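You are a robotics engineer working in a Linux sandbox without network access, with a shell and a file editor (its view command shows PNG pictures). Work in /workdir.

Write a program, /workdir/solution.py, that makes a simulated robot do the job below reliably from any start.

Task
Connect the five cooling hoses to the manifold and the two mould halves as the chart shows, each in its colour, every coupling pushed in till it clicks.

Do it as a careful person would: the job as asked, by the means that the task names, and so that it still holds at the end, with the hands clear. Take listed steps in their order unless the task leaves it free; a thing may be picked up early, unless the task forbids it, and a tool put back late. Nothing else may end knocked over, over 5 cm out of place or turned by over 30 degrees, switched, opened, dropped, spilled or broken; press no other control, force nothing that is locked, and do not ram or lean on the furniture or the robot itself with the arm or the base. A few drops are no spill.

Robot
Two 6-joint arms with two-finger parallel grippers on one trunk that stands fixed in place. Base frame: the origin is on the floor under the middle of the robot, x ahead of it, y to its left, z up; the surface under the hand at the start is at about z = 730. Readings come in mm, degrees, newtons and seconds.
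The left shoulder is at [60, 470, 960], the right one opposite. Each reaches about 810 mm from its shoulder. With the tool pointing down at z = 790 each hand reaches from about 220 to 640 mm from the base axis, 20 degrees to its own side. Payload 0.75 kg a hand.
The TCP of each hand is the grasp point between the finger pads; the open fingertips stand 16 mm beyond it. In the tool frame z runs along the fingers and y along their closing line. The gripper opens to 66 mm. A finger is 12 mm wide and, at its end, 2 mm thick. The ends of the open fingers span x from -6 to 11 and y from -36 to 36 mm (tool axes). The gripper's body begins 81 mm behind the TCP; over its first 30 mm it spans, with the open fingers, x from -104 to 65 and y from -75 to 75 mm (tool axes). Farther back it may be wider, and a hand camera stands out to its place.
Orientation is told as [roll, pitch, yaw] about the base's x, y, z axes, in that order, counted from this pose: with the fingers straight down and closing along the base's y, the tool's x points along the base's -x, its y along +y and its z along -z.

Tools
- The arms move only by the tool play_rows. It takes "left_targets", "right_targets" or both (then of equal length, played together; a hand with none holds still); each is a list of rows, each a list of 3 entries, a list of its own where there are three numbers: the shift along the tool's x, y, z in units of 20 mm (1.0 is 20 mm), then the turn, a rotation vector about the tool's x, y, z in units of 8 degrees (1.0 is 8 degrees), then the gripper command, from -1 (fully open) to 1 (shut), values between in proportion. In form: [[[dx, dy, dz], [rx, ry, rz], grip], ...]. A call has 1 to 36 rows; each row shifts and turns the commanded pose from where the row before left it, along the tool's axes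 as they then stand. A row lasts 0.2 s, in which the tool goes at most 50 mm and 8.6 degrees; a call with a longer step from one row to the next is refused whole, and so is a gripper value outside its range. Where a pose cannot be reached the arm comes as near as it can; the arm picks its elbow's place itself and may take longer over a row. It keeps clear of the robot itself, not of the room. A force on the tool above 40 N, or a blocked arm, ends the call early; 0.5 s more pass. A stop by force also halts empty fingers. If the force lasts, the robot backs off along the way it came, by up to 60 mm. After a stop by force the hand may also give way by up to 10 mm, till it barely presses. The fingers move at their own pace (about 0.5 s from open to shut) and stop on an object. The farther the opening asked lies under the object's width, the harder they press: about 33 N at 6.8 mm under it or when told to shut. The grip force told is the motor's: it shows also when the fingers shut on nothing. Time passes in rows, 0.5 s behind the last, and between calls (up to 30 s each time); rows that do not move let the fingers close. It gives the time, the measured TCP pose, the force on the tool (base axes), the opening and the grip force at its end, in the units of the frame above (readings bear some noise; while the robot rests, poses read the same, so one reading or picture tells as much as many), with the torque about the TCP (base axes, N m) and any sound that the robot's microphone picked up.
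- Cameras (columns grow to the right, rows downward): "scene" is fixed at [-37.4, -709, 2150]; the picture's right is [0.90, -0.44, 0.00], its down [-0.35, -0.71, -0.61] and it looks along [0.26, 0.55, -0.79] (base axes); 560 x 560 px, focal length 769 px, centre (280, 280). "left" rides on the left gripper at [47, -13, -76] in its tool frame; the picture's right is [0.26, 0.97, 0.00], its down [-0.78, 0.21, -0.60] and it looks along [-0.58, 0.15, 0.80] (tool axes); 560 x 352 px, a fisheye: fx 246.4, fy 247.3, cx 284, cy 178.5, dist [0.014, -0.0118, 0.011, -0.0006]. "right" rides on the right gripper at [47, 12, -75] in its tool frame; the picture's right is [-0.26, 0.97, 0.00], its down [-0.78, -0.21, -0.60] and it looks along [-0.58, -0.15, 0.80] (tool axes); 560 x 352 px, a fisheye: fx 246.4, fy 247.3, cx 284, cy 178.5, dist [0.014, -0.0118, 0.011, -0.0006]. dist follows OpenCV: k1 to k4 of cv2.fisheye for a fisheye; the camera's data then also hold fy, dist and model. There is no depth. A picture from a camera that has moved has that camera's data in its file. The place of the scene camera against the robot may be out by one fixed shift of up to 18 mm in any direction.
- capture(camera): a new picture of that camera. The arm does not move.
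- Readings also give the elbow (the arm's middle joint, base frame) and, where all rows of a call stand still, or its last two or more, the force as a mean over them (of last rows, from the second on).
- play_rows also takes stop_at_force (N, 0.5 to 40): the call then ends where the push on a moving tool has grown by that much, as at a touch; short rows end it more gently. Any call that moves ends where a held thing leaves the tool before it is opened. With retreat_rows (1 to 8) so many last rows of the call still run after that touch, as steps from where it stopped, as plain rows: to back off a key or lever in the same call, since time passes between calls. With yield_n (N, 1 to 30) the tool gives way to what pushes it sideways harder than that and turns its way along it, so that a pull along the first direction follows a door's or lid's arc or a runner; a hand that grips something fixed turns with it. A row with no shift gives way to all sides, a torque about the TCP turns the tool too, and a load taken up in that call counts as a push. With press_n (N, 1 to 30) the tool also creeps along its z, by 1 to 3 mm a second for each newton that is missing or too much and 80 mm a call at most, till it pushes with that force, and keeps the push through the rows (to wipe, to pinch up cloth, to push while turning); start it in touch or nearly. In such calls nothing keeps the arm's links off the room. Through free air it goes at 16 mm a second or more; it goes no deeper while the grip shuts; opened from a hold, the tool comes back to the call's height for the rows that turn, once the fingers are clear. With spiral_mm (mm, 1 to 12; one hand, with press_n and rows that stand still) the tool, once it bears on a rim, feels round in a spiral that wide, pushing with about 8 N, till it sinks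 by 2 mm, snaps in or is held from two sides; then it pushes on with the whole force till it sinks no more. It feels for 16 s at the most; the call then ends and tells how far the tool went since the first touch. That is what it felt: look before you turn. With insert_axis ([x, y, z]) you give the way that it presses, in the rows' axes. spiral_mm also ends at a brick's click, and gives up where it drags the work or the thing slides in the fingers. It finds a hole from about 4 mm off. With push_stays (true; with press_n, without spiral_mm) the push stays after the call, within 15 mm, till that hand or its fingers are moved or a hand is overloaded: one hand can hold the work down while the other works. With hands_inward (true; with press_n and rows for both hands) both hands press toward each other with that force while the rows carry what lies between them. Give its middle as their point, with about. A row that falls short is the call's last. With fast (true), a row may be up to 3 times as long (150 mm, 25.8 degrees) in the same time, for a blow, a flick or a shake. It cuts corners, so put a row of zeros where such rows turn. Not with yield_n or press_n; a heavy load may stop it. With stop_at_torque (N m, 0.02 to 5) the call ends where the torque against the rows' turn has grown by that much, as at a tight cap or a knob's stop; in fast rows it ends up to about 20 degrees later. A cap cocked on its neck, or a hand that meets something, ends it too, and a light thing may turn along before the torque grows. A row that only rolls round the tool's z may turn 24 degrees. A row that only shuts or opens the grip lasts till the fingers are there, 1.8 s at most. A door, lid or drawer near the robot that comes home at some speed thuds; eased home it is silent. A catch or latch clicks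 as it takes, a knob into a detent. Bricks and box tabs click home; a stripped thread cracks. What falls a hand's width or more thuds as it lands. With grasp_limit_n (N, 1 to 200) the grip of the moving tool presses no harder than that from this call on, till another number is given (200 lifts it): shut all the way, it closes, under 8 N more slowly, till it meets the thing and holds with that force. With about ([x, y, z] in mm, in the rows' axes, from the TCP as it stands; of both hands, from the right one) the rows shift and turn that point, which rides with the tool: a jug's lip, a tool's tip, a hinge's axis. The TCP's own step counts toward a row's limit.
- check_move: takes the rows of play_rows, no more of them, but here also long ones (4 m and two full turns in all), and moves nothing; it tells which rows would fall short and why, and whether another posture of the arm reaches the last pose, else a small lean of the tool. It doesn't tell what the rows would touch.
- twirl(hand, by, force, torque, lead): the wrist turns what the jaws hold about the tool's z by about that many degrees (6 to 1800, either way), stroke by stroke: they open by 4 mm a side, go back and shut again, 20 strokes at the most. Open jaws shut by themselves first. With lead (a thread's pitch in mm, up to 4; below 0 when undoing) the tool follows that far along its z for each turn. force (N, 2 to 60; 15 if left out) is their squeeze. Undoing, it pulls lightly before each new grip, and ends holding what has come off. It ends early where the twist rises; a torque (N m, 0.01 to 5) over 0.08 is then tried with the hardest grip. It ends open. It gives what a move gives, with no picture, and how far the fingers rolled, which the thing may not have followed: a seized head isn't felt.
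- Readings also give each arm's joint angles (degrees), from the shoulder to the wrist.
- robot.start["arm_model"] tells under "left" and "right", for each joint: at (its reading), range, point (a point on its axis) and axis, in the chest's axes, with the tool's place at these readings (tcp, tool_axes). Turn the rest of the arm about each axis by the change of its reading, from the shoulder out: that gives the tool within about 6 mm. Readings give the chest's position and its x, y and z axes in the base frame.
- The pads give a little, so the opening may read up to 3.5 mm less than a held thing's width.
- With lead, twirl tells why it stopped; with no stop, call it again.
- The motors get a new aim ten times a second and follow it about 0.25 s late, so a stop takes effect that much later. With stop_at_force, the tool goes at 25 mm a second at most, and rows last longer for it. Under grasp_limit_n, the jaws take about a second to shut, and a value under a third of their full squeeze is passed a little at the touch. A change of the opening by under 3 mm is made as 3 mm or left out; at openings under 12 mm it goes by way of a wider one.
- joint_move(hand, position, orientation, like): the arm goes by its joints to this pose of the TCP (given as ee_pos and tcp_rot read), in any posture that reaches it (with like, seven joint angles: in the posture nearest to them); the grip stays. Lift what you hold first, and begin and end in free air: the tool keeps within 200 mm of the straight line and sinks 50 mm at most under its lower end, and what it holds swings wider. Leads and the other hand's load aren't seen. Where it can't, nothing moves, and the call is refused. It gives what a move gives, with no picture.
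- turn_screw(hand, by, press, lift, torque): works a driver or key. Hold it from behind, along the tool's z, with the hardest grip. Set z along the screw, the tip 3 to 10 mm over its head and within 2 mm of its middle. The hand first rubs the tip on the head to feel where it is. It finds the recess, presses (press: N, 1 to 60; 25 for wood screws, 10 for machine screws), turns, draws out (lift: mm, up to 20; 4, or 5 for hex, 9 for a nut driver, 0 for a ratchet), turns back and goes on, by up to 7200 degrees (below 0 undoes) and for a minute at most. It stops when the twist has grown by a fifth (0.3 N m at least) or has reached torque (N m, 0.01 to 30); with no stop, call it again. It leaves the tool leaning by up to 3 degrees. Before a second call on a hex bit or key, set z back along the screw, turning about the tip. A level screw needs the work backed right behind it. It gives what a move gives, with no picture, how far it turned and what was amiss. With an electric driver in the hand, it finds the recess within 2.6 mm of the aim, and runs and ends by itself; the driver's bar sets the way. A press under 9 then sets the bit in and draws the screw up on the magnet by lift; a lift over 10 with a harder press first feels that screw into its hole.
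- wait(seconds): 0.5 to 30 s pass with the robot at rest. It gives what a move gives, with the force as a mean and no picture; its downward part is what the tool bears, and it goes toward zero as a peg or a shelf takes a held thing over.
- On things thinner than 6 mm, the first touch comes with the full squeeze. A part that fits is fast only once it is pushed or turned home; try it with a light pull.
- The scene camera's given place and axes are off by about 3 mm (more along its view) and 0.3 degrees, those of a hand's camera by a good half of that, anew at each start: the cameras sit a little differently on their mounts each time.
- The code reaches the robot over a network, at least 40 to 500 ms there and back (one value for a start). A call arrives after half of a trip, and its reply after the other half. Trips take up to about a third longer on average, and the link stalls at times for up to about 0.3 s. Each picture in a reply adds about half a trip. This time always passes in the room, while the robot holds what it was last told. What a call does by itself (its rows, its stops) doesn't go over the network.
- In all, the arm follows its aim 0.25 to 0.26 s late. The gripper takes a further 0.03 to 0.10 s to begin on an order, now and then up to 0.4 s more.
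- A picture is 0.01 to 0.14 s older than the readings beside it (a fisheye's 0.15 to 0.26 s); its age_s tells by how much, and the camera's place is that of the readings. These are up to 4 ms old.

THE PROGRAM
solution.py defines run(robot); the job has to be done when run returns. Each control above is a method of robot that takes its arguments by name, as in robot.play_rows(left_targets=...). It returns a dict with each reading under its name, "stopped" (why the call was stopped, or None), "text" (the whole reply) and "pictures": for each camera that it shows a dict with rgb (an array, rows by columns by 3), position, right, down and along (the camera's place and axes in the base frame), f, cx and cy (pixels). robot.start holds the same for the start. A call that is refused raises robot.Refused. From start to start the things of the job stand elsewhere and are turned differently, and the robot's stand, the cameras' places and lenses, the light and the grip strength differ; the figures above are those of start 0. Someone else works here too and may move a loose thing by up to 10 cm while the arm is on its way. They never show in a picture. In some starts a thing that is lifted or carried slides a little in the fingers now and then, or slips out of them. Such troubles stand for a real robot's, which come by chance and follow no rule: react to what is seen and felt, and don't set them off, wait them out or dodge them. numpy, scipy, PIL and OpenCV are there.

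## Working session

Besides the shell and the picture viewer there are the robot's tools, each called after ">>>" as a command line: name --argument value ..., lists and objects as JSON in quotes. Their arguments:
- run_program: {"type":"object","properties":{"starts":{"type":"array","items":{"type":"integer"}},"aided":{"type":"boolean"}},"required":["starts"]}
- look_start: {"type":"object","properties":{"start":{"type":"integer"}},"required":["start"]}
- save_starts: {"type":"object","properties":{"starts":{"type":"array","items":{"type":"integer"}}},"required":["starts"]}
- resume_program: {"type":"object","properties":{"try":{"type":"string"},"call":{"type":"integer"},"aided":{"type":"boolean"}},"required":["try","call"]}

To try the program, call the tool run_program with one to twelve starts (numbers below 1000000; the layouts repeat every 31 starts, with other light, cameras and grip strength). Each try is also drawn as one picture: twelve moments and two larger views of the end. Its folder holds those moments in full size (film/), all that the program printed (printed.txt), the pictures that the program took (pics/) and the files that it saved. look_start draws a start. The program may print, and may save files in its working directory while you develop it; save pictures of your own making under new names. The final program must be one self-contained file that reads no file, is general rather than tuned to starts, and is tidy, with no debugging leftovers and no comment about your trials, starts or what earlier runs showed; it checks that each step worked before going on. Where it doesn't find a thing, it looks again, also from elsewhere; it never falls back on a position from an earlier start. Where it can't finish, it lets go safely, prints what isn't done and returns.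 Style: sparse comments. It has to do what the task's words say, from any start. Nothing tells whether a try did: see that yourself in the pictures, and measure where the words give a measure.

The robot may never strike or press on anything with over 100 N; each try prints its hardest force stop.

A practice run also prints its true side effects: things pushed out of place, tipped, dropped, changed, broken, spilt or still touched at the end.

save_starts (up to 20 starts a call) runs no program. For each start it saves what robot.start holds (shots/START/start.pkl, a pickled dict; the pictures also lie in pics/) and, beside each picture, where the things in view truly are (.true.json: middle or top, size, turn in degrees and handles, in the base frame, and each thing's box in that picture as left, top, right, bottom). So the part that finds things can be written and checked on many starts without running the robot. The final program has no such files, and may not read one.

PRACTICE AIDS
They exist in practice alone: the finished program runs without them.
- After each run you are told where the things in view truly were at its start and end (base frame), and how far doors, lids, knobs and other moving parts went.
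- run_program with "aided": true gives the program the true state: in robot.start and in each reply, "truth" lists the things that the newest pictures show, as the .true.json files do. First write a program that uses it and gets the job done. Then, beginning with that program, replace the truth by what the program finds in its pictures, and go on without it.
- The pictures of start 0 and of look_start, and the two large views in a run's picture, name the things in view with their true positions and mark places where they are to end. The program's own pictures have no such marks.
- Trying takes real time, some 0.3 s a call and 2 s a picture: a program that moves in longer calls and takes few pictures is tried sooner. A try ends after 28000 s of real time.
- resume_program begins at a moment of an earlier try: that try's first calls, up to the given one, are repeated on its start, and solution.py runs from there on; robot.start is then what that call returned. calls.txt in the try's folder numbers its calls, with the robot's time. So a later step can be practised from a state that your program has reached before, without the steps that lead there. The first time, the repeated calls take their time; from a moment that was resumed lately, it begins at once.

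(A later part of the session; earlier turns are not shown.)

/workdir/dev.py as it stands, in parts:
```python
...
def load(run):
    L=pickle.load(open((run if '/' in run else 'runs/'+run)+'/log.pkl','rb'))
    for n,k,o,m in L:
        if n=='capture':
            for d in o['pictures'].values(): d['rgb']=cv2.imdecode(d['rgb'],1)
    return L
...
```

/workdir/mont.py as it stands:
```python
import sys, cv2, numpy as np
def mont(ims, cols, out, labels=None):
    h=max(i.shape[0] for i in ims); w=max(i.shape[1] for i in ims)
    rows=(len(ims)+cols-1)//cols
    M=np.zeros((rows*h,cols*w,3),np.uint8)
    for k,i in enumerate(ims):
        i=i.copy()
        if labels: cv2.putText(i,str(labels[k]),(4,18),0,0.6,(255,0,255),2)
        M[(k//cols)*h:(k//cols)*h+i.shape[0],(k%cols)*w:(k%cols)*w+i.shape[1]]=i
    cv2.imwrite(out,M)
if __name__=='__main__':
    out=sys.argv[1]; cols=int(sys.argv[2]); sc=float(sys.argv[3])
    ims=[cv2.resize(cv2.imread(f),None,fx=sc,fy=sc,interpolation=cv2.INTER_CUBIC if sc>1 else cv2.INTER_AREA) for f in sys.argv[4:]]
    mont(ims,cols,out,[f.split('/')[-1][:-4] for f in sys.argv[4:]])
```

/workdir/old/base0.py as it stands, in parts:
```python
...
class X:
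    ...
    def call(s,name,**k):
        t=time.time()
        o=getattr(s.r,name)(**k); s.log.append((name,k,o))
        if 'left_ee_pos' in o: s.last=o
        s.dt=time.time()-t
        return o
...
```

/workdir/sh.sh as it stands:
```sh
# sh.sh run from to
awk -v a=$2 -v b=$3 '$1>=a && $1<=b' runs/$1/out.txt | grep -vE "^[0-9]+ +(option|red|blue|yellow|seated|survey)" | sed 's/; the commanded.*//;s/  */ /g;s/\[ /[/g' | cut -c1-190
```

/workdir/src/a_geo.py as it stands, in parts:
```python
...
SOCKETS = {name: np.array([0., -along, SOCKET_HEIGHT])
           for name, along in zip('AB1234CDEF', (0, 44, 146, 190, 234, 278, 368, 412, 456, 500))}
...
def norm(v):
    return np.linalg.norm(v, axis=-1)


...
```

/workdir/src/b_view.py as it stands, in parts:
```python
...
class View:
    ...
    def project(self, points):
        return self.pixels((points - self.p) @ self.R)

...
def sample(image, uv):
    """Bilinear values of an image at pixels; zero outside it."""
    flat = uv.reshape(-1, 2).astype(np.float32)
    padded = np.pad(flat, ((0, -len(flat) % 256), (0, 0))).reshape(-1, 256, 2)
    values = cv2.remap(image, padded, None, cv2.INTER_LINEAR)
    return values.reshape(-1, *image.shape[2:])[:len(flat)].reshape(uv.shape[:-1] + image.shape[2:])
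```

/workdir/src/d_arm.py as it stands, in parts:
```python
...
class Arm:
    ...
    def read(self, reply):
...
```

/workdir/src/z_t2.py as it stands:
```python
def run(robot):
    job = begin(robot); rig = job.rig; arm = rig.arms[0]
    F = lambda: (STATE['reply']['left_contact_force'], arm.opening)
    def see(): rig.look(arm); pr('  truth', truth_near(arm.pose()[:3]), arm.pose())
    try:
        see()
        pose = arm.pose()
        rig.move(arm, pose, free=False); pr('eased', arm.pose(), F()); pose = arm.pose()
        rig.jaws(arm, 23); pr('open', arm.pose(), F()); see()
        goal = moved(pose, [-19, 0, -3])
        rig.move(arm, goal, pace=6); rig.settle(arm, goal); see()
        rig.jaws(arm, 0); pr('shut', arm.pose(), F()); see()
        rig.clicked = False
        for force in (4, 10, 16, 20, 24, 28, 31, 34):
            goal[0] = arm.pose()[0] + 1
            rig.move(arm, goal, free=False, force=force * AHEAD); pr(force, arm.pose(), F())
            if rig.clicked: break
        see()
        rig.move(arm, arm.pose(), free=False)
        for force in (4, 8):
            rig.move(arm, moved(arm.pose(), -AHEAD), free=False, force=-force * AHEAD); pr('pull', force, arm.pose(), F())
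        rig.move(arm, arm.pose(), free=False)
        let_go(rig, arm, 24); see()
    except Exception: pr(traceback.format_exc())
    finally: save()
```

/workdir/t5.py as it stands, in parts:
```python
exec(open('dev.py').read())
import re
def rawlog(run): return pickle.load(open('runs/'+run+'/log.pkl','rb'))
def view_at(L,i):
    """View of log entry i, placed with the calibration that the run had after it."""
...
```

View /workdir/runs/019_start7/film.png

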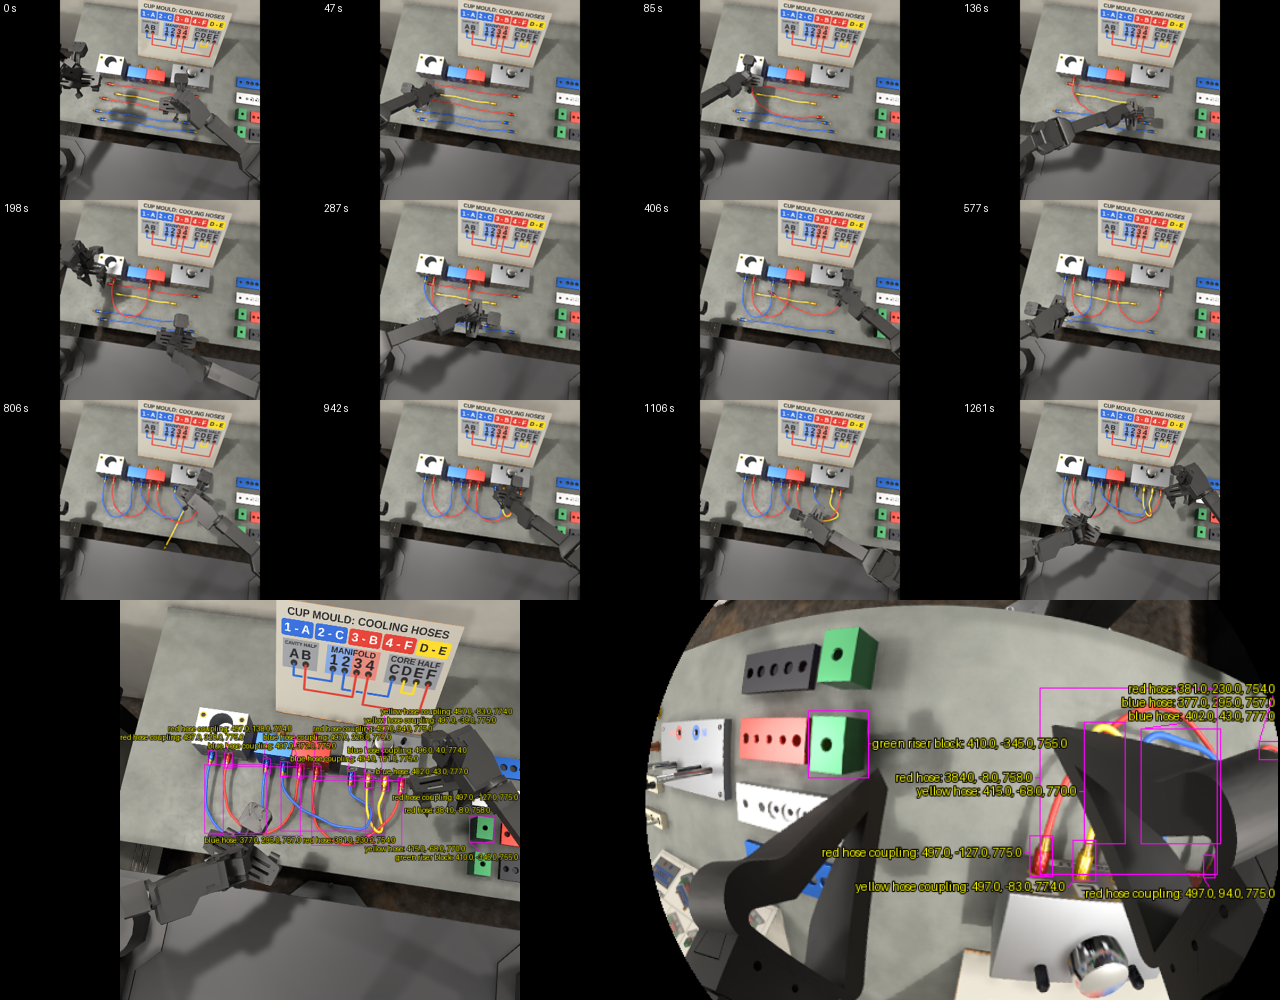

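```bash
cd /workdir && grep seated runs/019_start7/out.txt | sed 's/  */ /g;s/\[ /[/g' | cut -c1-260; sh sh.sh 019_start7 341 356; sh sh.sh 019_start7 450 590
```

```text
78 seated B [-15.3 -0.7 2.2] 0.35
132 seated B [-15.3 -0.9 1.5] 0.34 3 [-15.8 0.8 0.5] 0.45
173 seated A [-14.9 -1.3 2.8] 0.14 B [-15.3 -1. 2.1] 0.39 3 [-16.2 2.6 4.6] 0.41
216 seated A [-14.3 -0.9 1.4] 0.15 1 [-14.8 -1.1 0.6] 0.28 B [-14.4 -0.9 1.3] 0.36 3 [-15.6 1.2 2.2] 0.48
259 seated A [-14.3 -0.9 1.9] 0.15 1 [-15.1 -1.2 0.5] 0.38 B [-14.6 -0.8 1.7] 0.35 3 [-15.6 1.1 2.2] 0.39 F [-12.4 -0.8 0.3] 0.43
290 seated A [-14.5 -0.9 1.8] 0.14 1 [-15. -1.1 0.3] 0.37 B [-14.8 -0.8 1.7] 0.38 3 [-16. 1.7 4.2] 0.44 F [-12.2 -1.5 0.1] 0.48
341 seated A [-14.3 -0.9 1.8] 0.14 1 [-14.7 -1. 0.5] 0.33 B [-14.5 -1. 1.5] 0.38 3 [-15. 0.1 2. ] 0.43 4 [-15.1 -1. 1.1] 0.51 F [-12.3 -1.3 0. ] 0.51
368 seated A [-13.9 -0.7 1.7] 0.15 1 [-14.6 -0.8 0.5] 0.30 B [-14.3 -0.9 1.6] 0.41 3 [-15.2 1. 2.9] 0.34 4 [-14.8 -1.4 0.4] 0.39 F [-12.3 -1.2 0. ] 0.46
407 seated A [-14. -0.9 1.6] 0.15 1 [-15.1 -0.7 1.2] 0.32 B [-14.5 -0.8 1.9] 0.38 3 [-15.3 0.2 1.6] 0.40 C [-12.6 -0.7 -0.6] 0.25 4 [-15.4 -0.4 1.6] 0.49 F [-12.2 -1.5 -0.1] 0.52
450 seated A [-14. -0.8 1.7] 0.15 1 [-15. -0.9 0.3] 0.39 B [-14.4 -0.8 1.5] 0.37 3 [-15.7 0.8 2.8] 0.43 2 [-14.8 -0.3 0.2] 0.58 C [-13. -0.7 -0.5] 0.27 4 [-15. -1. 0.6] 0.57 F [-12.5 -1.4 -0. ] 0.49
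483 seated A [-14.1 -0.5 1.5] 0.13 1 [-14.9 -0.8 1.3] 0.49 B [-14.3 -0.8 1.2] 0.35 3 [-15.9 2. 3.7] 0.45 2 [-17.1 -1.8 0.4] 0.69 C [-13.6 -0.6 -0.4] 0.36 4 [-14.8 -1.2 1.3] 0.61 F [-12.2 -1.3 -0.2] 0.54
536 seated A [-14.1 -0.6 1.5] 0.14 1 [-14.9 -0.6 1.2] 0.29 B [-14.4 -0.6 1.3] 0.40 3 [-15.7 1.4 2.6] 0.41 2 [-17. -1.9 0.2] 0.67 C [-13.6 -0.9 -0.7] 0.32 4 [-14.7 -1. 1.1] 0.60 F [-12.6 -1. 0.5] 0.47 E [-10.4 -1.2 -0. ] 0.60
602 seated A [-14.5 -0.7 1.5] 0.14 1 [-15. -0.8 0.5] 0.37 B [-14.9 -0.6 1.9] 0.32 3 [-15.8 1.9 3.1] 0.33 2 [-17.4 -1.4 0.6] 0.71 C [-13.6 -0.2 -1.5] 0.36 4 [-15. -0.9 0.7] 0.60 F [-12.4 -0.7 0.4] 0.48 E [-9.8 -1.6 -1.1] 0.73
627 seated A [-14.1 -0.4 0.2] 0.11 1 [-13.3 -1.8 -2.1] 0.43 B [-14.2 -0.4 1.1] 0.36 3 [-11.3 0.6 -0.3] 0.29 2 [-16.4 -2.8 -2.1] 0.65 C [-12.9 0.1 -1.7] 0.36 4 [-11.8 0.6 0.4] 0.28 F [-12. -0.7 0.1] 0.38 E [-10.5 -1.6 -0.1] 0.54
659 seated A [-13.7 -0.2 -0.9] 0.14 1 [-14.4 -1.5 0.1] 0.25 B [-14.4 -0.7 1.2] 0.40 3 [-14.5 -1.3 -1. ] 0.38 2 [-17.6 -1.4 0.4] 0.82 C [-14.6 0.5 -0.1] 0.29 4 [-15. -1.1 -0. ] 0.59 F [-12.7 -0.1 -0.1] 0.57 E [-10.3 -0.5 -0.6] 0.73
683 seated A [-14.1 -0.6 1.4] 0.15 1 [-14.8 -0.9 0.9] 0.40 B [-14.5 -0.6 1.5] 0.37 3 [-15.8 1.8 2.6] 0.40 2 [-17.5 -1. 0.6] 0.71 C [-13.7 0.2 -0.9] 0.39 4 [-15.2 -0.3 1.3] 0.52 F [-12.5 -0.4 -0. ] 0.52 E [-10. -0.5 -1. ] 0.65
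712 seated A [-14.2 -1. 1.3] 0.14 1 [-14.9 -1.1 1.2] 0.34 B [-14.6 -1.2 1.7] 0.36 3 [-15.8 0.1 0.8] 0.40 2 [-17.3 -1.9 0.3] 0.72 C [-13.7 0.1 -0.8] 0.41 4 [-15. -1.2 0.7] 0.52 F [-12.5 -1. -0.2] 0.64 E [-9.9 -1.2 -0.8] 0.69
757 seated A [-14.3 -0.8 1.5] 0.14 1 [-15. -0.9 1.1] 0.48 B [-14.6 -0.8 1.7] 0.36 3 [-15.6 1.4 2.8] 0.40 2 [-17.4 -1.8 0.1] 0.68 C [-13.8 -1.2 -1.4] 0.43 4 [-15.7 1. 2.8] 0.54 F [-12.7 -0.8 -0.2] 0.54 D [-11.5 -1.2 0.6] 0.71 E [-10.1 -0.9 -1.3] 0.69
341 PLUG blue 2 left [-226.9 -21.5 10.9 89.4 19.6 0. ] 30.0 cpu 87
344 hover [-225.4 -16.5 7. ] [1.5 1.2 -4.3] 89 1 m 1.06 TRUE [-9.3 2.5 0.1] tilt 90
346 hover [-225.6 -16.4 6.8] [-0.2 0.1 -0.2] 89 1 m 1.06 TRUE [-9.1 2.4 0.3] tilt 90
350 down 5.0 [-0.5 -1.6 5. -0.1 0.1 0.1] [0.3 -1.2 1.9]
351 down 2.0 [-0.6 -1. 2.1 -0.1 0.1 0.1] [1.3 -1.9 2.3]
352 down -1.0 [-0.4 -0.3 0.7 -0.1 0.1 -0. ] [-1.2 -1.9 9.4]
353 down -4.0 [-0.1 -0.3 0.6 0. 0.1 -0.1] [-4. -3.6 17.8]
354 ** stopped in row 1 (left hand): the force on the tool passed its limit at 40 N (the readings are from after the stop)
354 SETBACK stopped in row 1 (left hand): the force on the tool passed its limit at 40 N (the readings are from after the stop)
450 PLUG yellow E left [-90.1 -363.7 11.5 -86.1 33.8 7. ] 30.0 cpu 110
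453 hover [-88.6 -371.3 8.7] [0.7 1.4 -1.4] -88 -1 m 1.05 TRUE [-6.6 1.9 -1.6] tilt 90
455 hover [-87.9 -373.4 7.8] [0.7 -2.1 -0.9] -88 -0 m 1.03 TRUE [-7.4 4. -0.7] tilt 90
458 down 5.0 [0.2 4. 4. 0.6 0.1 0.2] [-3.4 4.8 3.5]
459 down 2.0 [0.5 2.1 2.3 0.5 0.1 0.2] [-4.6 6.4 4.8]
460 down -1.0 [1.6 1.1 2.3 0.5 0.2 0.3] [-8.4 10.2 9.1]
461 shut 14.3 [1.7 -1.2 1.4 0.2 0.3 0.2] [-4.9 6.2 4.4]
464 held [-6.1 0.3 19.8] from [-6.7 -0. 20.1] ang [-0.9 35.7] 33 m 0.11 [] now [-16.2 18.6 -11.1] TRUE [-7.7 2.1 -2. ] tilt 91
464 SETBACK the coupling is not seen in the fingers
465 ** stopped in row 6 (left hand): the arm was blocked
467 ** stopped in row 13 (left hand): the arm was blocked
469 ** stopped in row 8 (left hand): the arm was blocked
483 PLUG yellow E right [-59.6 -454.6 8.7 -19.3 18.9 0. ] 30.0 cpu 117
486 hover [-56.5 -454.4 10.1] [-0.6 1.5 1.1] -20 -0 m 1.07 TRUE [-5.4 2.1 -3.1] tilt 90
488 hover [-56. -454.4 9.6] [0.5 -0. -0.6] -20 0 m 1.06 TRUE [-5.9 2.1 -2.5] tilt 90
491 down 5.0 [-3.3 1.3 5.6 -0.2 -0.1 -0.1] [-5.7 -6.9 2. ]
492 down 2.0 [-1.6 0.8 3. -0.2 -0.1 0. ] [-6.2 -6.2 2. ]
493 down -1.0 [-1.1 0.5 0.7 -0.1 -0. 0. ] [-4.6 -5.9 1.2]
494 down -4.0 [-0.6 0.1 -2.7 -0.2 -0.1 -0.1] [-6.4 -7.4 2.8]
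495 down -7.0 [-0.4 0.4 -2.8 -0.1 -0. 0. ] [-7.7 -8.3 6.6]
496 shut 14.3 [0.7 1.7 -2.9 0. -0. 0.2] [-7.1 -5.4 5.6]
499 held [-7. -1.4 15.9] from [-3.8 0. 15. ] ang [0.7 12.7] 20 m 0.97 ['E'] now [-44.2 3.7 -2.1] TRUE [-7.9 2.2 1.5] tilt 92
501 rings ['E'] [-23.9 2.5 -0.9]
504 near [-4.8 1. -0. ]
505 touch [4.3 0.4 -0.6] [-7.9 -4.9 1.1]
506 push 6 [6.5 1.1 -0.2] [-13.4 -7. 1.1]
507 push 10 [9.7 1. -0.7] [-15.9 -5.3 -0.7]
508 push 13 [9.8 1.3 -0.8] [-22.7 -11. 1.9]
509 push 16 [9.9 1.3 -0.9] [-21.4 -4.9 2.6]
510 push 19 [10.1 1.4 -0.9] [-25.7 -6.2 3.1]
511 push 22 [10.2 1.5 -0.8] [-30.1 -9.7 1.2]
512 push 24 [10.5 1.5 -0.9] [-31.6 -8.8 1.8]
517 ferrule 9.2 [-0.3 0.2 -0.2 0.2 0. 0.1]
518 push 10 [-7.4 0.1 -2.5] [-11. -1.6 1. ]
519 push 16 [-6.2 0.1 -1.9] [-19.5 -5.6 0.3]
520 push 20 [-5.4 -0.1 -1.1] [-21.3 -2.7 0.7]
521 ** None snap
521 push 23 [-1.2 -0.1 1.3] [-22.9 -4. -0.7]
536 PLUG yellow D right [-284.2 -430.8 -4.2 166.2 21.5 0. ] 30.0 cpu 123
539 hover [-292.5 -429.2 -2.5] [-4.5 0.6 2.3] 173 -16 m 0.95 TRUE [-13.6 1.9 -9.5] tilt 69
541 hover [-295.5 -428.7 -2.9] [-3. 0.5 -0.4] 172 -21 m 0.85 TRUE [-10.6 1.4 -9. ] tilt 69
546 down 5.0 [1.9 1.7 7.7 -0.2 -0.1 -0.4] [-0.3 0.4 3.5]
547 down 2.0 [1.6 1.6 4.6 -0.3 -0.1 -0.4] [-0.5 -0.6 3. ]
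548 down -1.0 [1.4 1.4 1.2 -0.3 -0.1 -0.3] [-0.2 -0.9 2.7]
549 down -4.0 [0.7 1.2 -1.6 -0.4 -0.1 -0.3] [0.7 -0.3 2. ]
550 down -7.0 [0. 1.6 -4.6 -0.4 -0.1 -0.3] [1. -0.4 1.7]
551 down -10.0 [-0.2 1.8 -7.6 -0.3 -0.1 -0.4] [0.6 -0.3 2.6]
552 shut 14.5 [-0.5 1.8 -7.8 -0.1 -0.2 -0.4] [0.9 0. 2.2]
556 held [-11.4 -1.7 20. ] from [-3.4 -0. 15.3] ang [1.3 30.5] 33 m 0.71 ['D'] now [-36. 4.5 -7.4] TRUE [-10.2 2.9 1.7] tilt 90
558 rings [] [-24.4 0.9 -3.7]
560 rings ['D'] [-28.6 4.8 -4.2]
563 near [-3.4 -0.4 -0.2]
564 touch [2.3 0.8 -0.4] [-5.8 -6.5 2.5]
565 push 6 [5.6 1. 0.7] [-9.9 -3.7 0.4]
566 push 10 [8.7 1.3 1.4] [-15.1 -6.2 3.5]
567 push 13 [11.4 1.5 1. ] [-18.7 -8.4 3.9]
568 push 16 [11.8 1.7 0.5] [-23.1 -10.3 4. ]
569 push 19 [12. 2.1 0.3] [-24.1 -7.3 3.9]
570 push 22 [12.5 2.3 0.3] [-26.6 -7.1 3.5]
571 push 24 [14.5 1.9 0.9] [-24.6 -4.1 2.4]
578 ferrule 9.5 [-0.6 2. 0.2 0.1 0. 0.5]
579 push 10 [0.7 1.2 0.2] [-14.1 -7.1 1.1]
580 push 16 [1.2 1.5 0.5] [-21.1 -8.4 2. ]
581 push 20 [1.6 2.2 0.9] [-24.4 -8.8 1.9]
582 push 23 [1.8 2.6 0.9] [-27.5 -9.8 1.5]
583 push 26 [2. 2.8 0.9] [-27.4 -5.8 2.1]
584 push 28 [2.4 3.1 0.8] [-29.8 -7.9 1.6]
585 push 30 [2.7 3.1 0.7] [-28.9 -5.5 1. ]
586 ** stopped in row 1 (right hand): the arm was blocked
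586 SETBACK stopped in row 1 (right hand): the arm was blocked
```

```bash
cd /workdir && head -50 runs/019_start1/calls.txt | cut -c1-160; ls runs/019_start1 runs/019_start1/film; ls -la --time-style=full-iso runs/019_start1/top* | awk '{print $7,$9}'
```

```text
1 3.4 s play_rows
2 3.8 s capture
3 7.0 s play_rows
4 7.3 s capture
5 8.0 s capture
6 11.2 s play_rows
7 11.6 s capture
8 12.3 s capture
9 15.6 s play_rows
10 16.0 s capture
11 16.7 s capture
12 19.9 s play_rows
13 20.4 s capture
14 21.0 s capture
15 23.0 s play_rows
16 23.4 s capture
17 24.0 s capture
18 27.2 s play_rows
19 27.6 s capture
20 28.3 s capture
21 31.7 s play_rows
22 32.1 s capture
23 32.8 s capture
24 35.9 s play_rows
25 36.4 s capture
26 37.0 s capture
27 51.3 s play_rows
28 54.0 s play_rows
29 54.5 s capture
30 56.5 s play_rows
31 56.9 s capture
32 58.9 s play_rows
33 61.2 s play_rows
34 62.5 s play_rows
35 63.7 s play_rows
36 65.0 s play_rows
37 71.5 s play_rows
38 73.4 s play_rows
39 73.8 s capture
40 75.8 s play_rows
41 76.2 s capture
42 77.8 s play_rows
43 79.1 s play_rows
44 80.5 s play_rows
45 82.4 s play_rows
46 84.9 s play_rows
47 87.4 s play_rows
48 89.9 s play_rows
49 92.4 s play_rows
50 94.9 s play_rows
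runs/019_start1:
calls.txt
film
film.png
log.pkl
out.txt
pics
printed.txt
solution.py
top01.png
top02.png
top03.png
top04.png
top05.png
top06.png
top07.png
top08.png
top09.png
top10.png
top11.png
top12.png
top13.png

runs/019_start1/film:
00_0s.png
01_51s.png
02_78s.png
03_132s.png
04_185s.png
05_268s.png
06_344s.png
07_475s.png
08_656s.png
09_852s.png
10_945s.png
11_1071s.png
21:46:28.869542223 runs/019_start1/top01.png
21:48:42.126996378 runs/019_start1/top02.png
21:51:28.094988925 runs/019_start1/top03.png
21:53:38.651386340 runs/019_start1/top04.png
21:56:31.030975320 runs/019_start1/top05.png
21:59:01.350968570 runs/019_start1/top06.png
22:01:55.730960738 runs/019_start1/top07.png
22:04:29.874953816 runs/019_start1/top08.png
22:05:22.190951467 runs/019_start1/top09.png
22:06:13.636771585 runs/019_start1/top10.png
22:09:18.518940853 runs/019_start1/top11.png
22:11:31.778934869 runs/019_start1/top12.png
22:14:37.850926512 runs/019_start1/top13.png
```

```bash
cd /workdir && cat > t10.py <<'EOF'
exec(open('t5.py').read().split("if __name__")[0])
L=rawlog(sys.argv[1]); ims=[]; names=[]
caps=[i for i,e in enumerate(L) if e[0]=='capture'][-8:]
for s in sys.argv[2]:
    V=sorted(((view_at(L,i),i) for i in caps),key=lambda v:norm(v[0].p-SOCKETS[s]))[:3]
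    for v,i in V:
        # top-down rectified patch at socket height
        X,Y=np.meshgrid(np.arange(12,-52,-.25),np.arange(20,-20,-.25),indexing='ij')
        P=SOCKETS[s]+np.dstack([X,Y,0*X]); im=sample(v.rgb.astype(np.float32),v.project(P))[...,::-1].astype(np.uint8).copy()
        for x in (0,-22): cv2.line(im,(0,int((12-x)*4)),(20,int((12-x)*4)),(0,255,0),1)
        ims.append(im); names.append('%s %d %.0f'%(s,i,norm(v.p-SOCKETS[s])))
mont(ims,9,'v/a.png',names)
EOF
python3 t10.py 019_start7 AB1234CDE
```

```text
(no output)
```

View /workdir/v/a.png

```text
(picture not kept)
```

```bash
cd /workdir && cat > t11.py <<'EOF'
# t11.py run call call ... : the pictures of these capture calls
exec(open('t5.py').read().split("if __name__")[0])
L=rawlog(sys.argv[1]); base=L[0][3]['base']; ims=[]; names=[]
for a in sys.argv[2:]:
    if a[0]=='t': ims.append(cv2.resize(cv2.imread('runs/%s/top%02d.png'%(sys.argv[1],int(a[1:]))),(560,231))); ims[-1]=np.pad(ims[-1],((0,121),(0,0),(0,0))); names.append(a); continue
    e=L[int(a)-base]; d=e[2]['pictures'][e[1]['camera']]; ims.append(cv2.imdecode(d['rgb'],1)[...,::-1].copy()); names.append(a)
mont(ims,3 if len(ims)>4 else 2,'v/a.png',names)
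EOF
python3 t11.py 019_start7 t10 453 455 464 t11 449; python3 - <<'EOF'
exec(open('/workdir/t5.py').read().split("if __name__")[0].replace("'dev.py'","'/workdir/dev.py'"))
L=rawlog('019_start7')
for i in range(461,472):
    if L[i][0]!='capture':
        o=L[i][2]; print(i,L[i][1],o['left_ee_pos'],o['left_tcp_rot'],o['left_contact_force'],o['left_gripper_width'])
EOF
```

```text
461 {'left_targets': 1} [413.8, 14.9, 745.3] [9.0, -30.4, -98.4] [-4.9, 6.2, 4.4] 14.3
462 {'left_targets': 28} [455.1, -44.6, 801.7] [-29.4, -30.6, 14.9] [-6.0, 23.1, 1.7] 14.3
463 {'left_targets': 6} [453.8, -57.4, 771.8] [-31.3, -32.1, 17.0] [-1.2, 28.4, 4.3] 14.3
465 {'left_targets': 14} [447.7, -49.9, 766.1] [-29.8, -32.8, 16.7] [1.0, -0.7, -0.1] 14.4
466 {'left_targets': 1} [449.4, -48.4, 766.0] [-30.2, -32.7, 17.3] [1.8, -0.9, -1.3] 22.7
467 {'left_targets': 17} [418.8, -27.5, 794.3] [-27.0, -31.5, 15.6] [3.4, -0.8, -1.3] 24.6
468 {'left_targets': 1} [418.4, -27.1, 793.5] [-27.0, -31.6, 15.4] [3.0, -0.6, 0.5] 24.7
469 {'left_targets': 15} [411.4, -15.0, 811.2] [-28.8, -30.8, 17.8] [-3.2, 6.1, 1.8] 25.4
470 {'left_targets': 1} [409.5, -18.1, 812.2] [-29.1, -30.8, 17.6] [-3.6, 5.5, 1.9] 25.4
471 {'left_targets': 13} [325.4, -54.2, 931.7] [-35.1, -29.4, 14.5] [0.5, 0.1, -3.5] 25.4
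```

View /workdir/v/a.png

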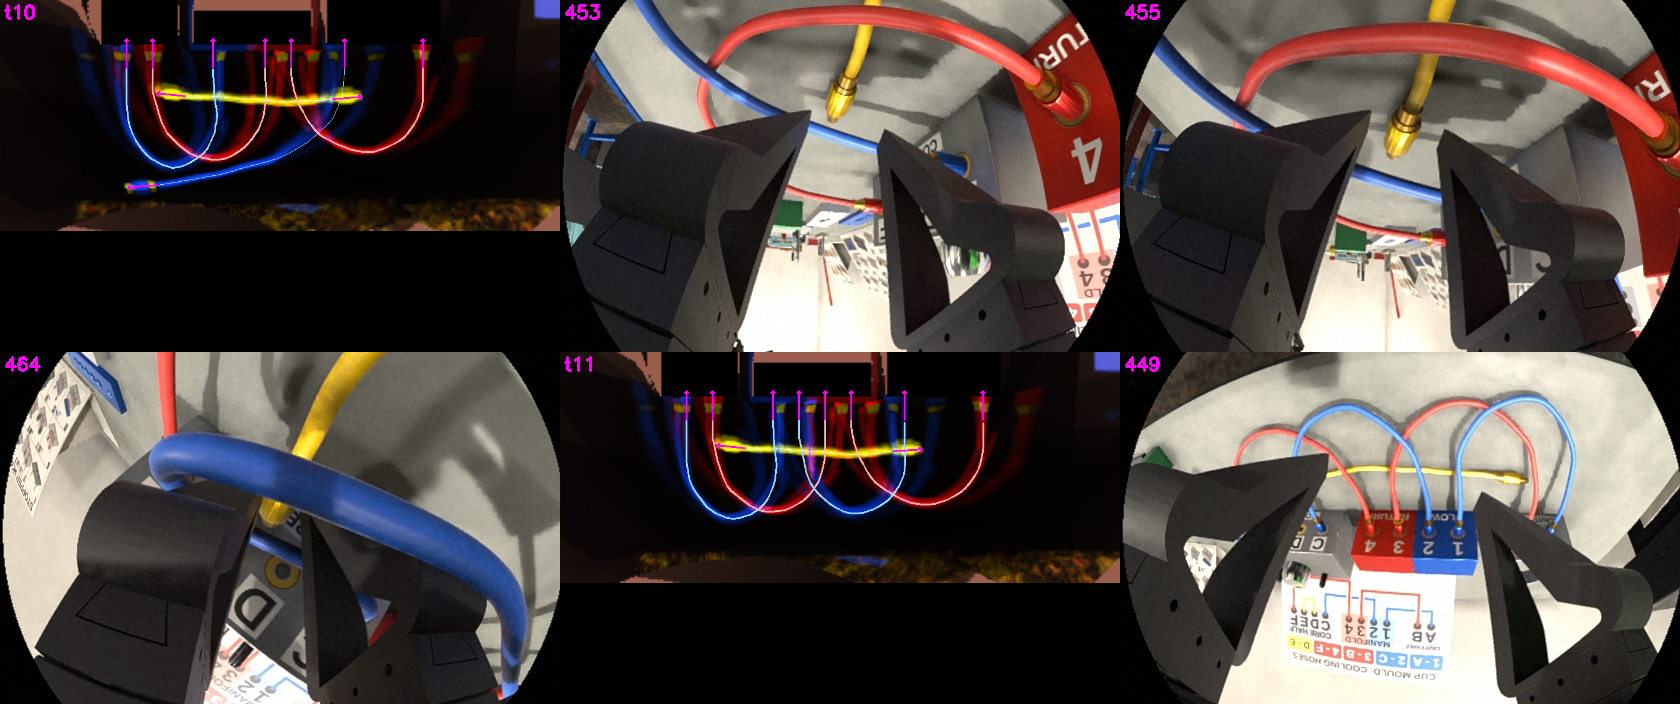

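```bash
cd /workdir && sh sh.sh 019_start1 367 412; grep -E " (near|touch|rings|held) " runs/019_start1/out.txt | sed 's/  */ /g;s/\[ /[/g' | cut -c1-150; python3 t11.py 019_start1 t8 370 387 404
python3 - <<'EOF'
import json,numpy as np,pickle
for s in range(31):
    T=json.load(open('/workdir/shots/%d/pics/000_scene.true.json'%s))['things']
    C=[(t['name'][0],t.get('centre') or t.get('middle')) for t in T if t['name'].endswith('coupling')]
    print(s,' '.join('%s(%d,%d)'%(c,p[0],p[1]) for c,p in sorted(C,key=lambda c:c[1][0])[:4]))
EOF
```

```text
367 PLUG red 4 left [-148.2 -153. 8.8 73.5 32.1 0. ] 30.0 cpu 80
370 hover [-145.7 -141.3 6.2] [0.2 3.8 -2.3] 74 0 m 0.39 TRUE [-3. -3.1 2.3] tilt 90
370 SETBACK it is not where it was
384 PLUG red 4 left [-148.2 -153.9 10. 73.7 32.5 7. ] 30.0 cpu 87
387 hover [-146.5 -142.1 7.4] [-0.6 3.1 -1.1] 74 0 m 0.36 TRUE [-2.2 -2.3 1.1] tilt 90
387 SETBACK it is not where it was
401 PLUG red 4 left [-148.1 -153.7 9.8 73.6 32.2 -7. ] 30.0 cpu 94
404 hover [-145.4 -141.2 5.9] [0.1 4. -2.4] 74 -0 m 0.41 TRUE [-3.4 -3.3 2.6] tilt 90
406 hover [-145.5 -140.3 6.1] [-0.1 0.9 0.2] 74 0 m 0.73 TRUE [-3.2 -4.2 2.4] tilt 90
411 down 5.0 [-0.4 -4.6 5.6 0. -0.2 -0.3] [0. -1.2 2.6]
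412 down 2.0 [-0.1 -2.6 4.1 0.1 -0.2 -0.3] [0. -2.7 4.2]
39 held [-3.4 2.3 14.9] from [-3.8 0. 15. ] ang [0.7 14.4] 20 m 0.90 ['C', 'D', '2'] now [-45.7 -1.2 -5.6] TRUE [-3.2 -1.4 0.2] tilt 94
41 rings ['2', 'C', 'A'] [-24.8 -4.6 -1.4]
44 near [-2.7 -0.2 1.2]
45 touch [0.4 -1. 0. ] [-9.5 5.1 4.6]
81 held [-0.5 1.5 15.7] from [-3.6 0. 17.1] ang [0.3 26.9] 26 m 0.65 ['C', 'F'] now [-46.9 -4.7 -4.3] TRUE [-1.7 0. -0.4] tilt 90
83 rings ['E', 'F', 'C'] [-25.6 -2. -0.8]
86 near [-3.9 0.2 0.3]
87 touch [-1.6 -1.3 -2. ] [-12.5 10.4 5.5]
134 held [-5. 2.1 15.6] from [-3.8 0. 15. ] ang [1.3 18.2] 20 m 1.06 ['B', '3'] now [-42.1 -0.6 -8.8] TRUE [-3.3 -0.8 -0.2] tilt 90
136 rings ['B', '3'] [-25.5 -3.7 -2.9]
139 near [-3. 0. -0.5]
140 touch [0.6 -0. -0.8] [-10.3 1.5 5.1]
175 held [-5.6 2. 17.1] from [-3.8 0. 16.3] ang [0.6 18.3] 20 m 0.84 ['E', '3', 'D'] now [-41.1 -0.3 -6.8] TRUE [-1.9 -1.2 0.1] tilt 90
177 rings ['E', '3', 'D'] [-27.8 -5. -1.6]
180 near [-3.8 -0.6 -0.6]
181 touch [-1.1 -1.8 -2.2] [-9.5 5. 2.8]
188 held [-6. 1.7 17.2] from [-3.8 0. 16.3] ang [0.1 17.9] 20 m 0.90 ['E', '3', 'D'] now [-46.2 -4.9 -8.8] TRUE [-1.8 -1.1 -0.2] tilt 89
190 rings ['E', '3', 'D'] [-24.8 -3.3 1.9]
193 near [-3.8 -0. -0.2]
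194 touch [2.6 -0.4 0.1] [-7.3 4.4 1.5]
230 held [-3.5 1.6 15.1] from [-3.8 0. 15. ] ang [0.7 19. ] 20 m 1.06 ['1', 'A'] now [-44.7 -1.5 -8.5] TRUE [-2.2 -1.4 -0.4] tilt 90
232 rings ['1', 'A'] [-25.8 -3.8 -3.3]
235 near [-3.5 -0.2 0.1]
236 touch [-1. -0.5 -2.6] [-10.8 -0.2 2.4]
243 held [-3.7 1.6 15.1] from [-3.8 0. 15. ] ang [0.7 18.9] 20 m 1.05 ['1', 'A'] now [-45.1 -3.5 -8.5] TRUE [-2. -1.3 0.1] tilt 89
245 rings ['1', 'A'] [-26.3 -4.2 -1.2]
248 near [-3.4 0.1 0.2]
249 touch [1.7 0.1 -1.3] [-11.1 -0.1 6.4]
282 held [-5.5 2.2 16.9] from [-3.8 0. 16.3] ang [0.5 18.7] 20 m 0.80 ['1', '4'] now [-41.1 -0.9 -9.4] TRUE [-0.8 -2. -1.1] tilt 90
284 rings ['1', '4'] [-27.2 -4. -0.8]
287 near [-3.8 0.7 -0.5]
288 touch [-1.5 1.1 -3.5] [-11.9 3.4 3.2]
295 held [-5.7 1.7 17. ] from [-3.8 0. 16.3] ang [0.5 16.6] 20 m 0.87 ['1', '4'] now [-45.7 -3.4 -7.9] TRUE [-2.2 -1.6 -0.5] tilt 91
297 rings ['1', '4'] [-25.4 -4.1 -1.2]
300 near [-3.1 -0.5 -0.3]
301 touch [2.6 0.1 -0.4] [-7. 2.6 2.8]
339 held [-6.5 1. 18.5] from [-3.8 0. 17.4] ang [-0.4 17.3] 20 m 1.03 ['F', '4'] now [-42.4 7.2 -4.4] TRUE [-4.3 -0.4 1.3] tilt 90
341 rings ['F', '4'] [-25.1 1.7 -1.7]
344 near [-4.3 0.2 -0.4]
345 touch [3.8 1.2 0.4] [-7.8 -6.5 1.8]
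417 held [-2.7 2. 17.6] from [-6.7 -0. 20.1] ang [1. 31.4] 33 m 0.50 ['E', 'D'] now [-44.2 1.6 -5.4] TRUE [0.5 -0.3 -1.2] tilt 95
419 rings ['E', '4', 'D'] [-34.9 -11.2 -2.2]
422 near [-3.6 -0.2 -0.6]
423 touch [-2.1 -0.9 -3.3] [-14.6 8.1 6.3]
430 held [-3.4 2.1 18. ] from [-6.7 -0. 20.1] ang [0.3 25.8] 33 m 0.77 ['E', 'D'] now [-38. 2. -4.4] TRUE [-0.3 -1.3 0.1] tilt 100
432 rings ['E', '4', 'D'] [-31.9 -8.8 -1.3]
435 near [-2.8 -0.2 -0.4]
436 touch [-1.6 -0.6 -2.4] [-14.6 10.2 6.6]
475 held [-4.2 0.9 17.6] from [-3.8 0. 17.5] ang [-1.1 19.7] 20 m 1.05 ['E'] now [-43.7 -7.9 -1.9] TRUE [-2.1 0.8 -0.7] tilt 92
477 rings ['E'] [-25.5 -3.7 1.7]
480 near [-3. -0.4 1.2]
481 touch [0.9 -2.3 1. ] [-10.6 10.3 4.8]
516 held [-7.4 2.1 15.9] from [-3.8 0. 14.9] ang [-2. 27.1] 20 m 0.88 [] now [-35.6 -3.5 -8.7] TRUE [-3.4 -0.3 0.3] tilt 93
518 rings ['D'] [-29.5 -7. -0.8]
521 near [-5. -1. -0.6]
522 touch [2.5 -2.2 -0.7] [-9.5 7.7 1.6]
0 b(286,-3) b(290,465) b(311,-113) b(315,355)
1 b(284,11) b(299,479) b(330,305) r(344,477)
2 b(229,89) b(266,410) b(291,-57) r(309,9)
3 b(301,-61) b(307,407) b(316,-132) b(329,336)
4 b(285,493) b(298,25) b(338,318) b(340,-150)
5 b(275,-67) b(283,401) b(319,222) r(351,360)
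6 b(251,455) b(276,-12) r(286,77) b(290,528)
7 b(283,357) b(289,-111) b(322,391) b(329,-77)
8 b(282,-28) b(283,440) r(331,357) b(341,-235)
9 b(284,-10) b(296,458) b(323,-82) r(324,524)
10 b(324,-78) b(340,390) r(357,467) b(384,-136)
11 b(228,-14) b(246,454) b(264,376) b(289,-91)
12 b(275,-54) b(300,413) b(317,300) r(357,221)
13 b(230,-95) b(239,373) b(288,337) b(294,-131)
14 y(236,33) b(293,5) b(302,-176) b(324,291)
15 b(291,-24) b(314,444) b(340,237) r(342,467)
16 b(295,-23) b(304,-137) b(322,444) b(342,330)
17 r(263,-63) b(275,76) b(315,-159) b(318,309)
18 b(274,-87) b(286,381) b(319,241) b(322,-227)
19 b(227,-56) b(241,-170) b(254,412) b(274,297)
20 b(300,395) b(306,-73) b(318,254) r(353,-70)
21 b(286,334) b(297,22) b(358,486) b(360,-127)
22 b(283,15) b(342,268) b(345,-200) b(362,476)
23 b(248,-60) b(260,-119) b(273,407) r(303,-145)
24 b(223,427) b(230,-41) b(287,304) b(293,-164)
25 b(274,432) b(281,-36) b(316,281) b(330,-186)
26 b(301,-68) b(310,400) r(318,8) b(321,239)
27 b(233,375) b(242,-93) b(275,294) b(288,-174)
28 b(284,415) b(288,-133) b(323,334) r(343,-16)
29 b(299,-10) b(310,-135) b(316,456) r(390,284)
30 b(287,-11) b(319,-153) b(329,455) b(333,315)
```

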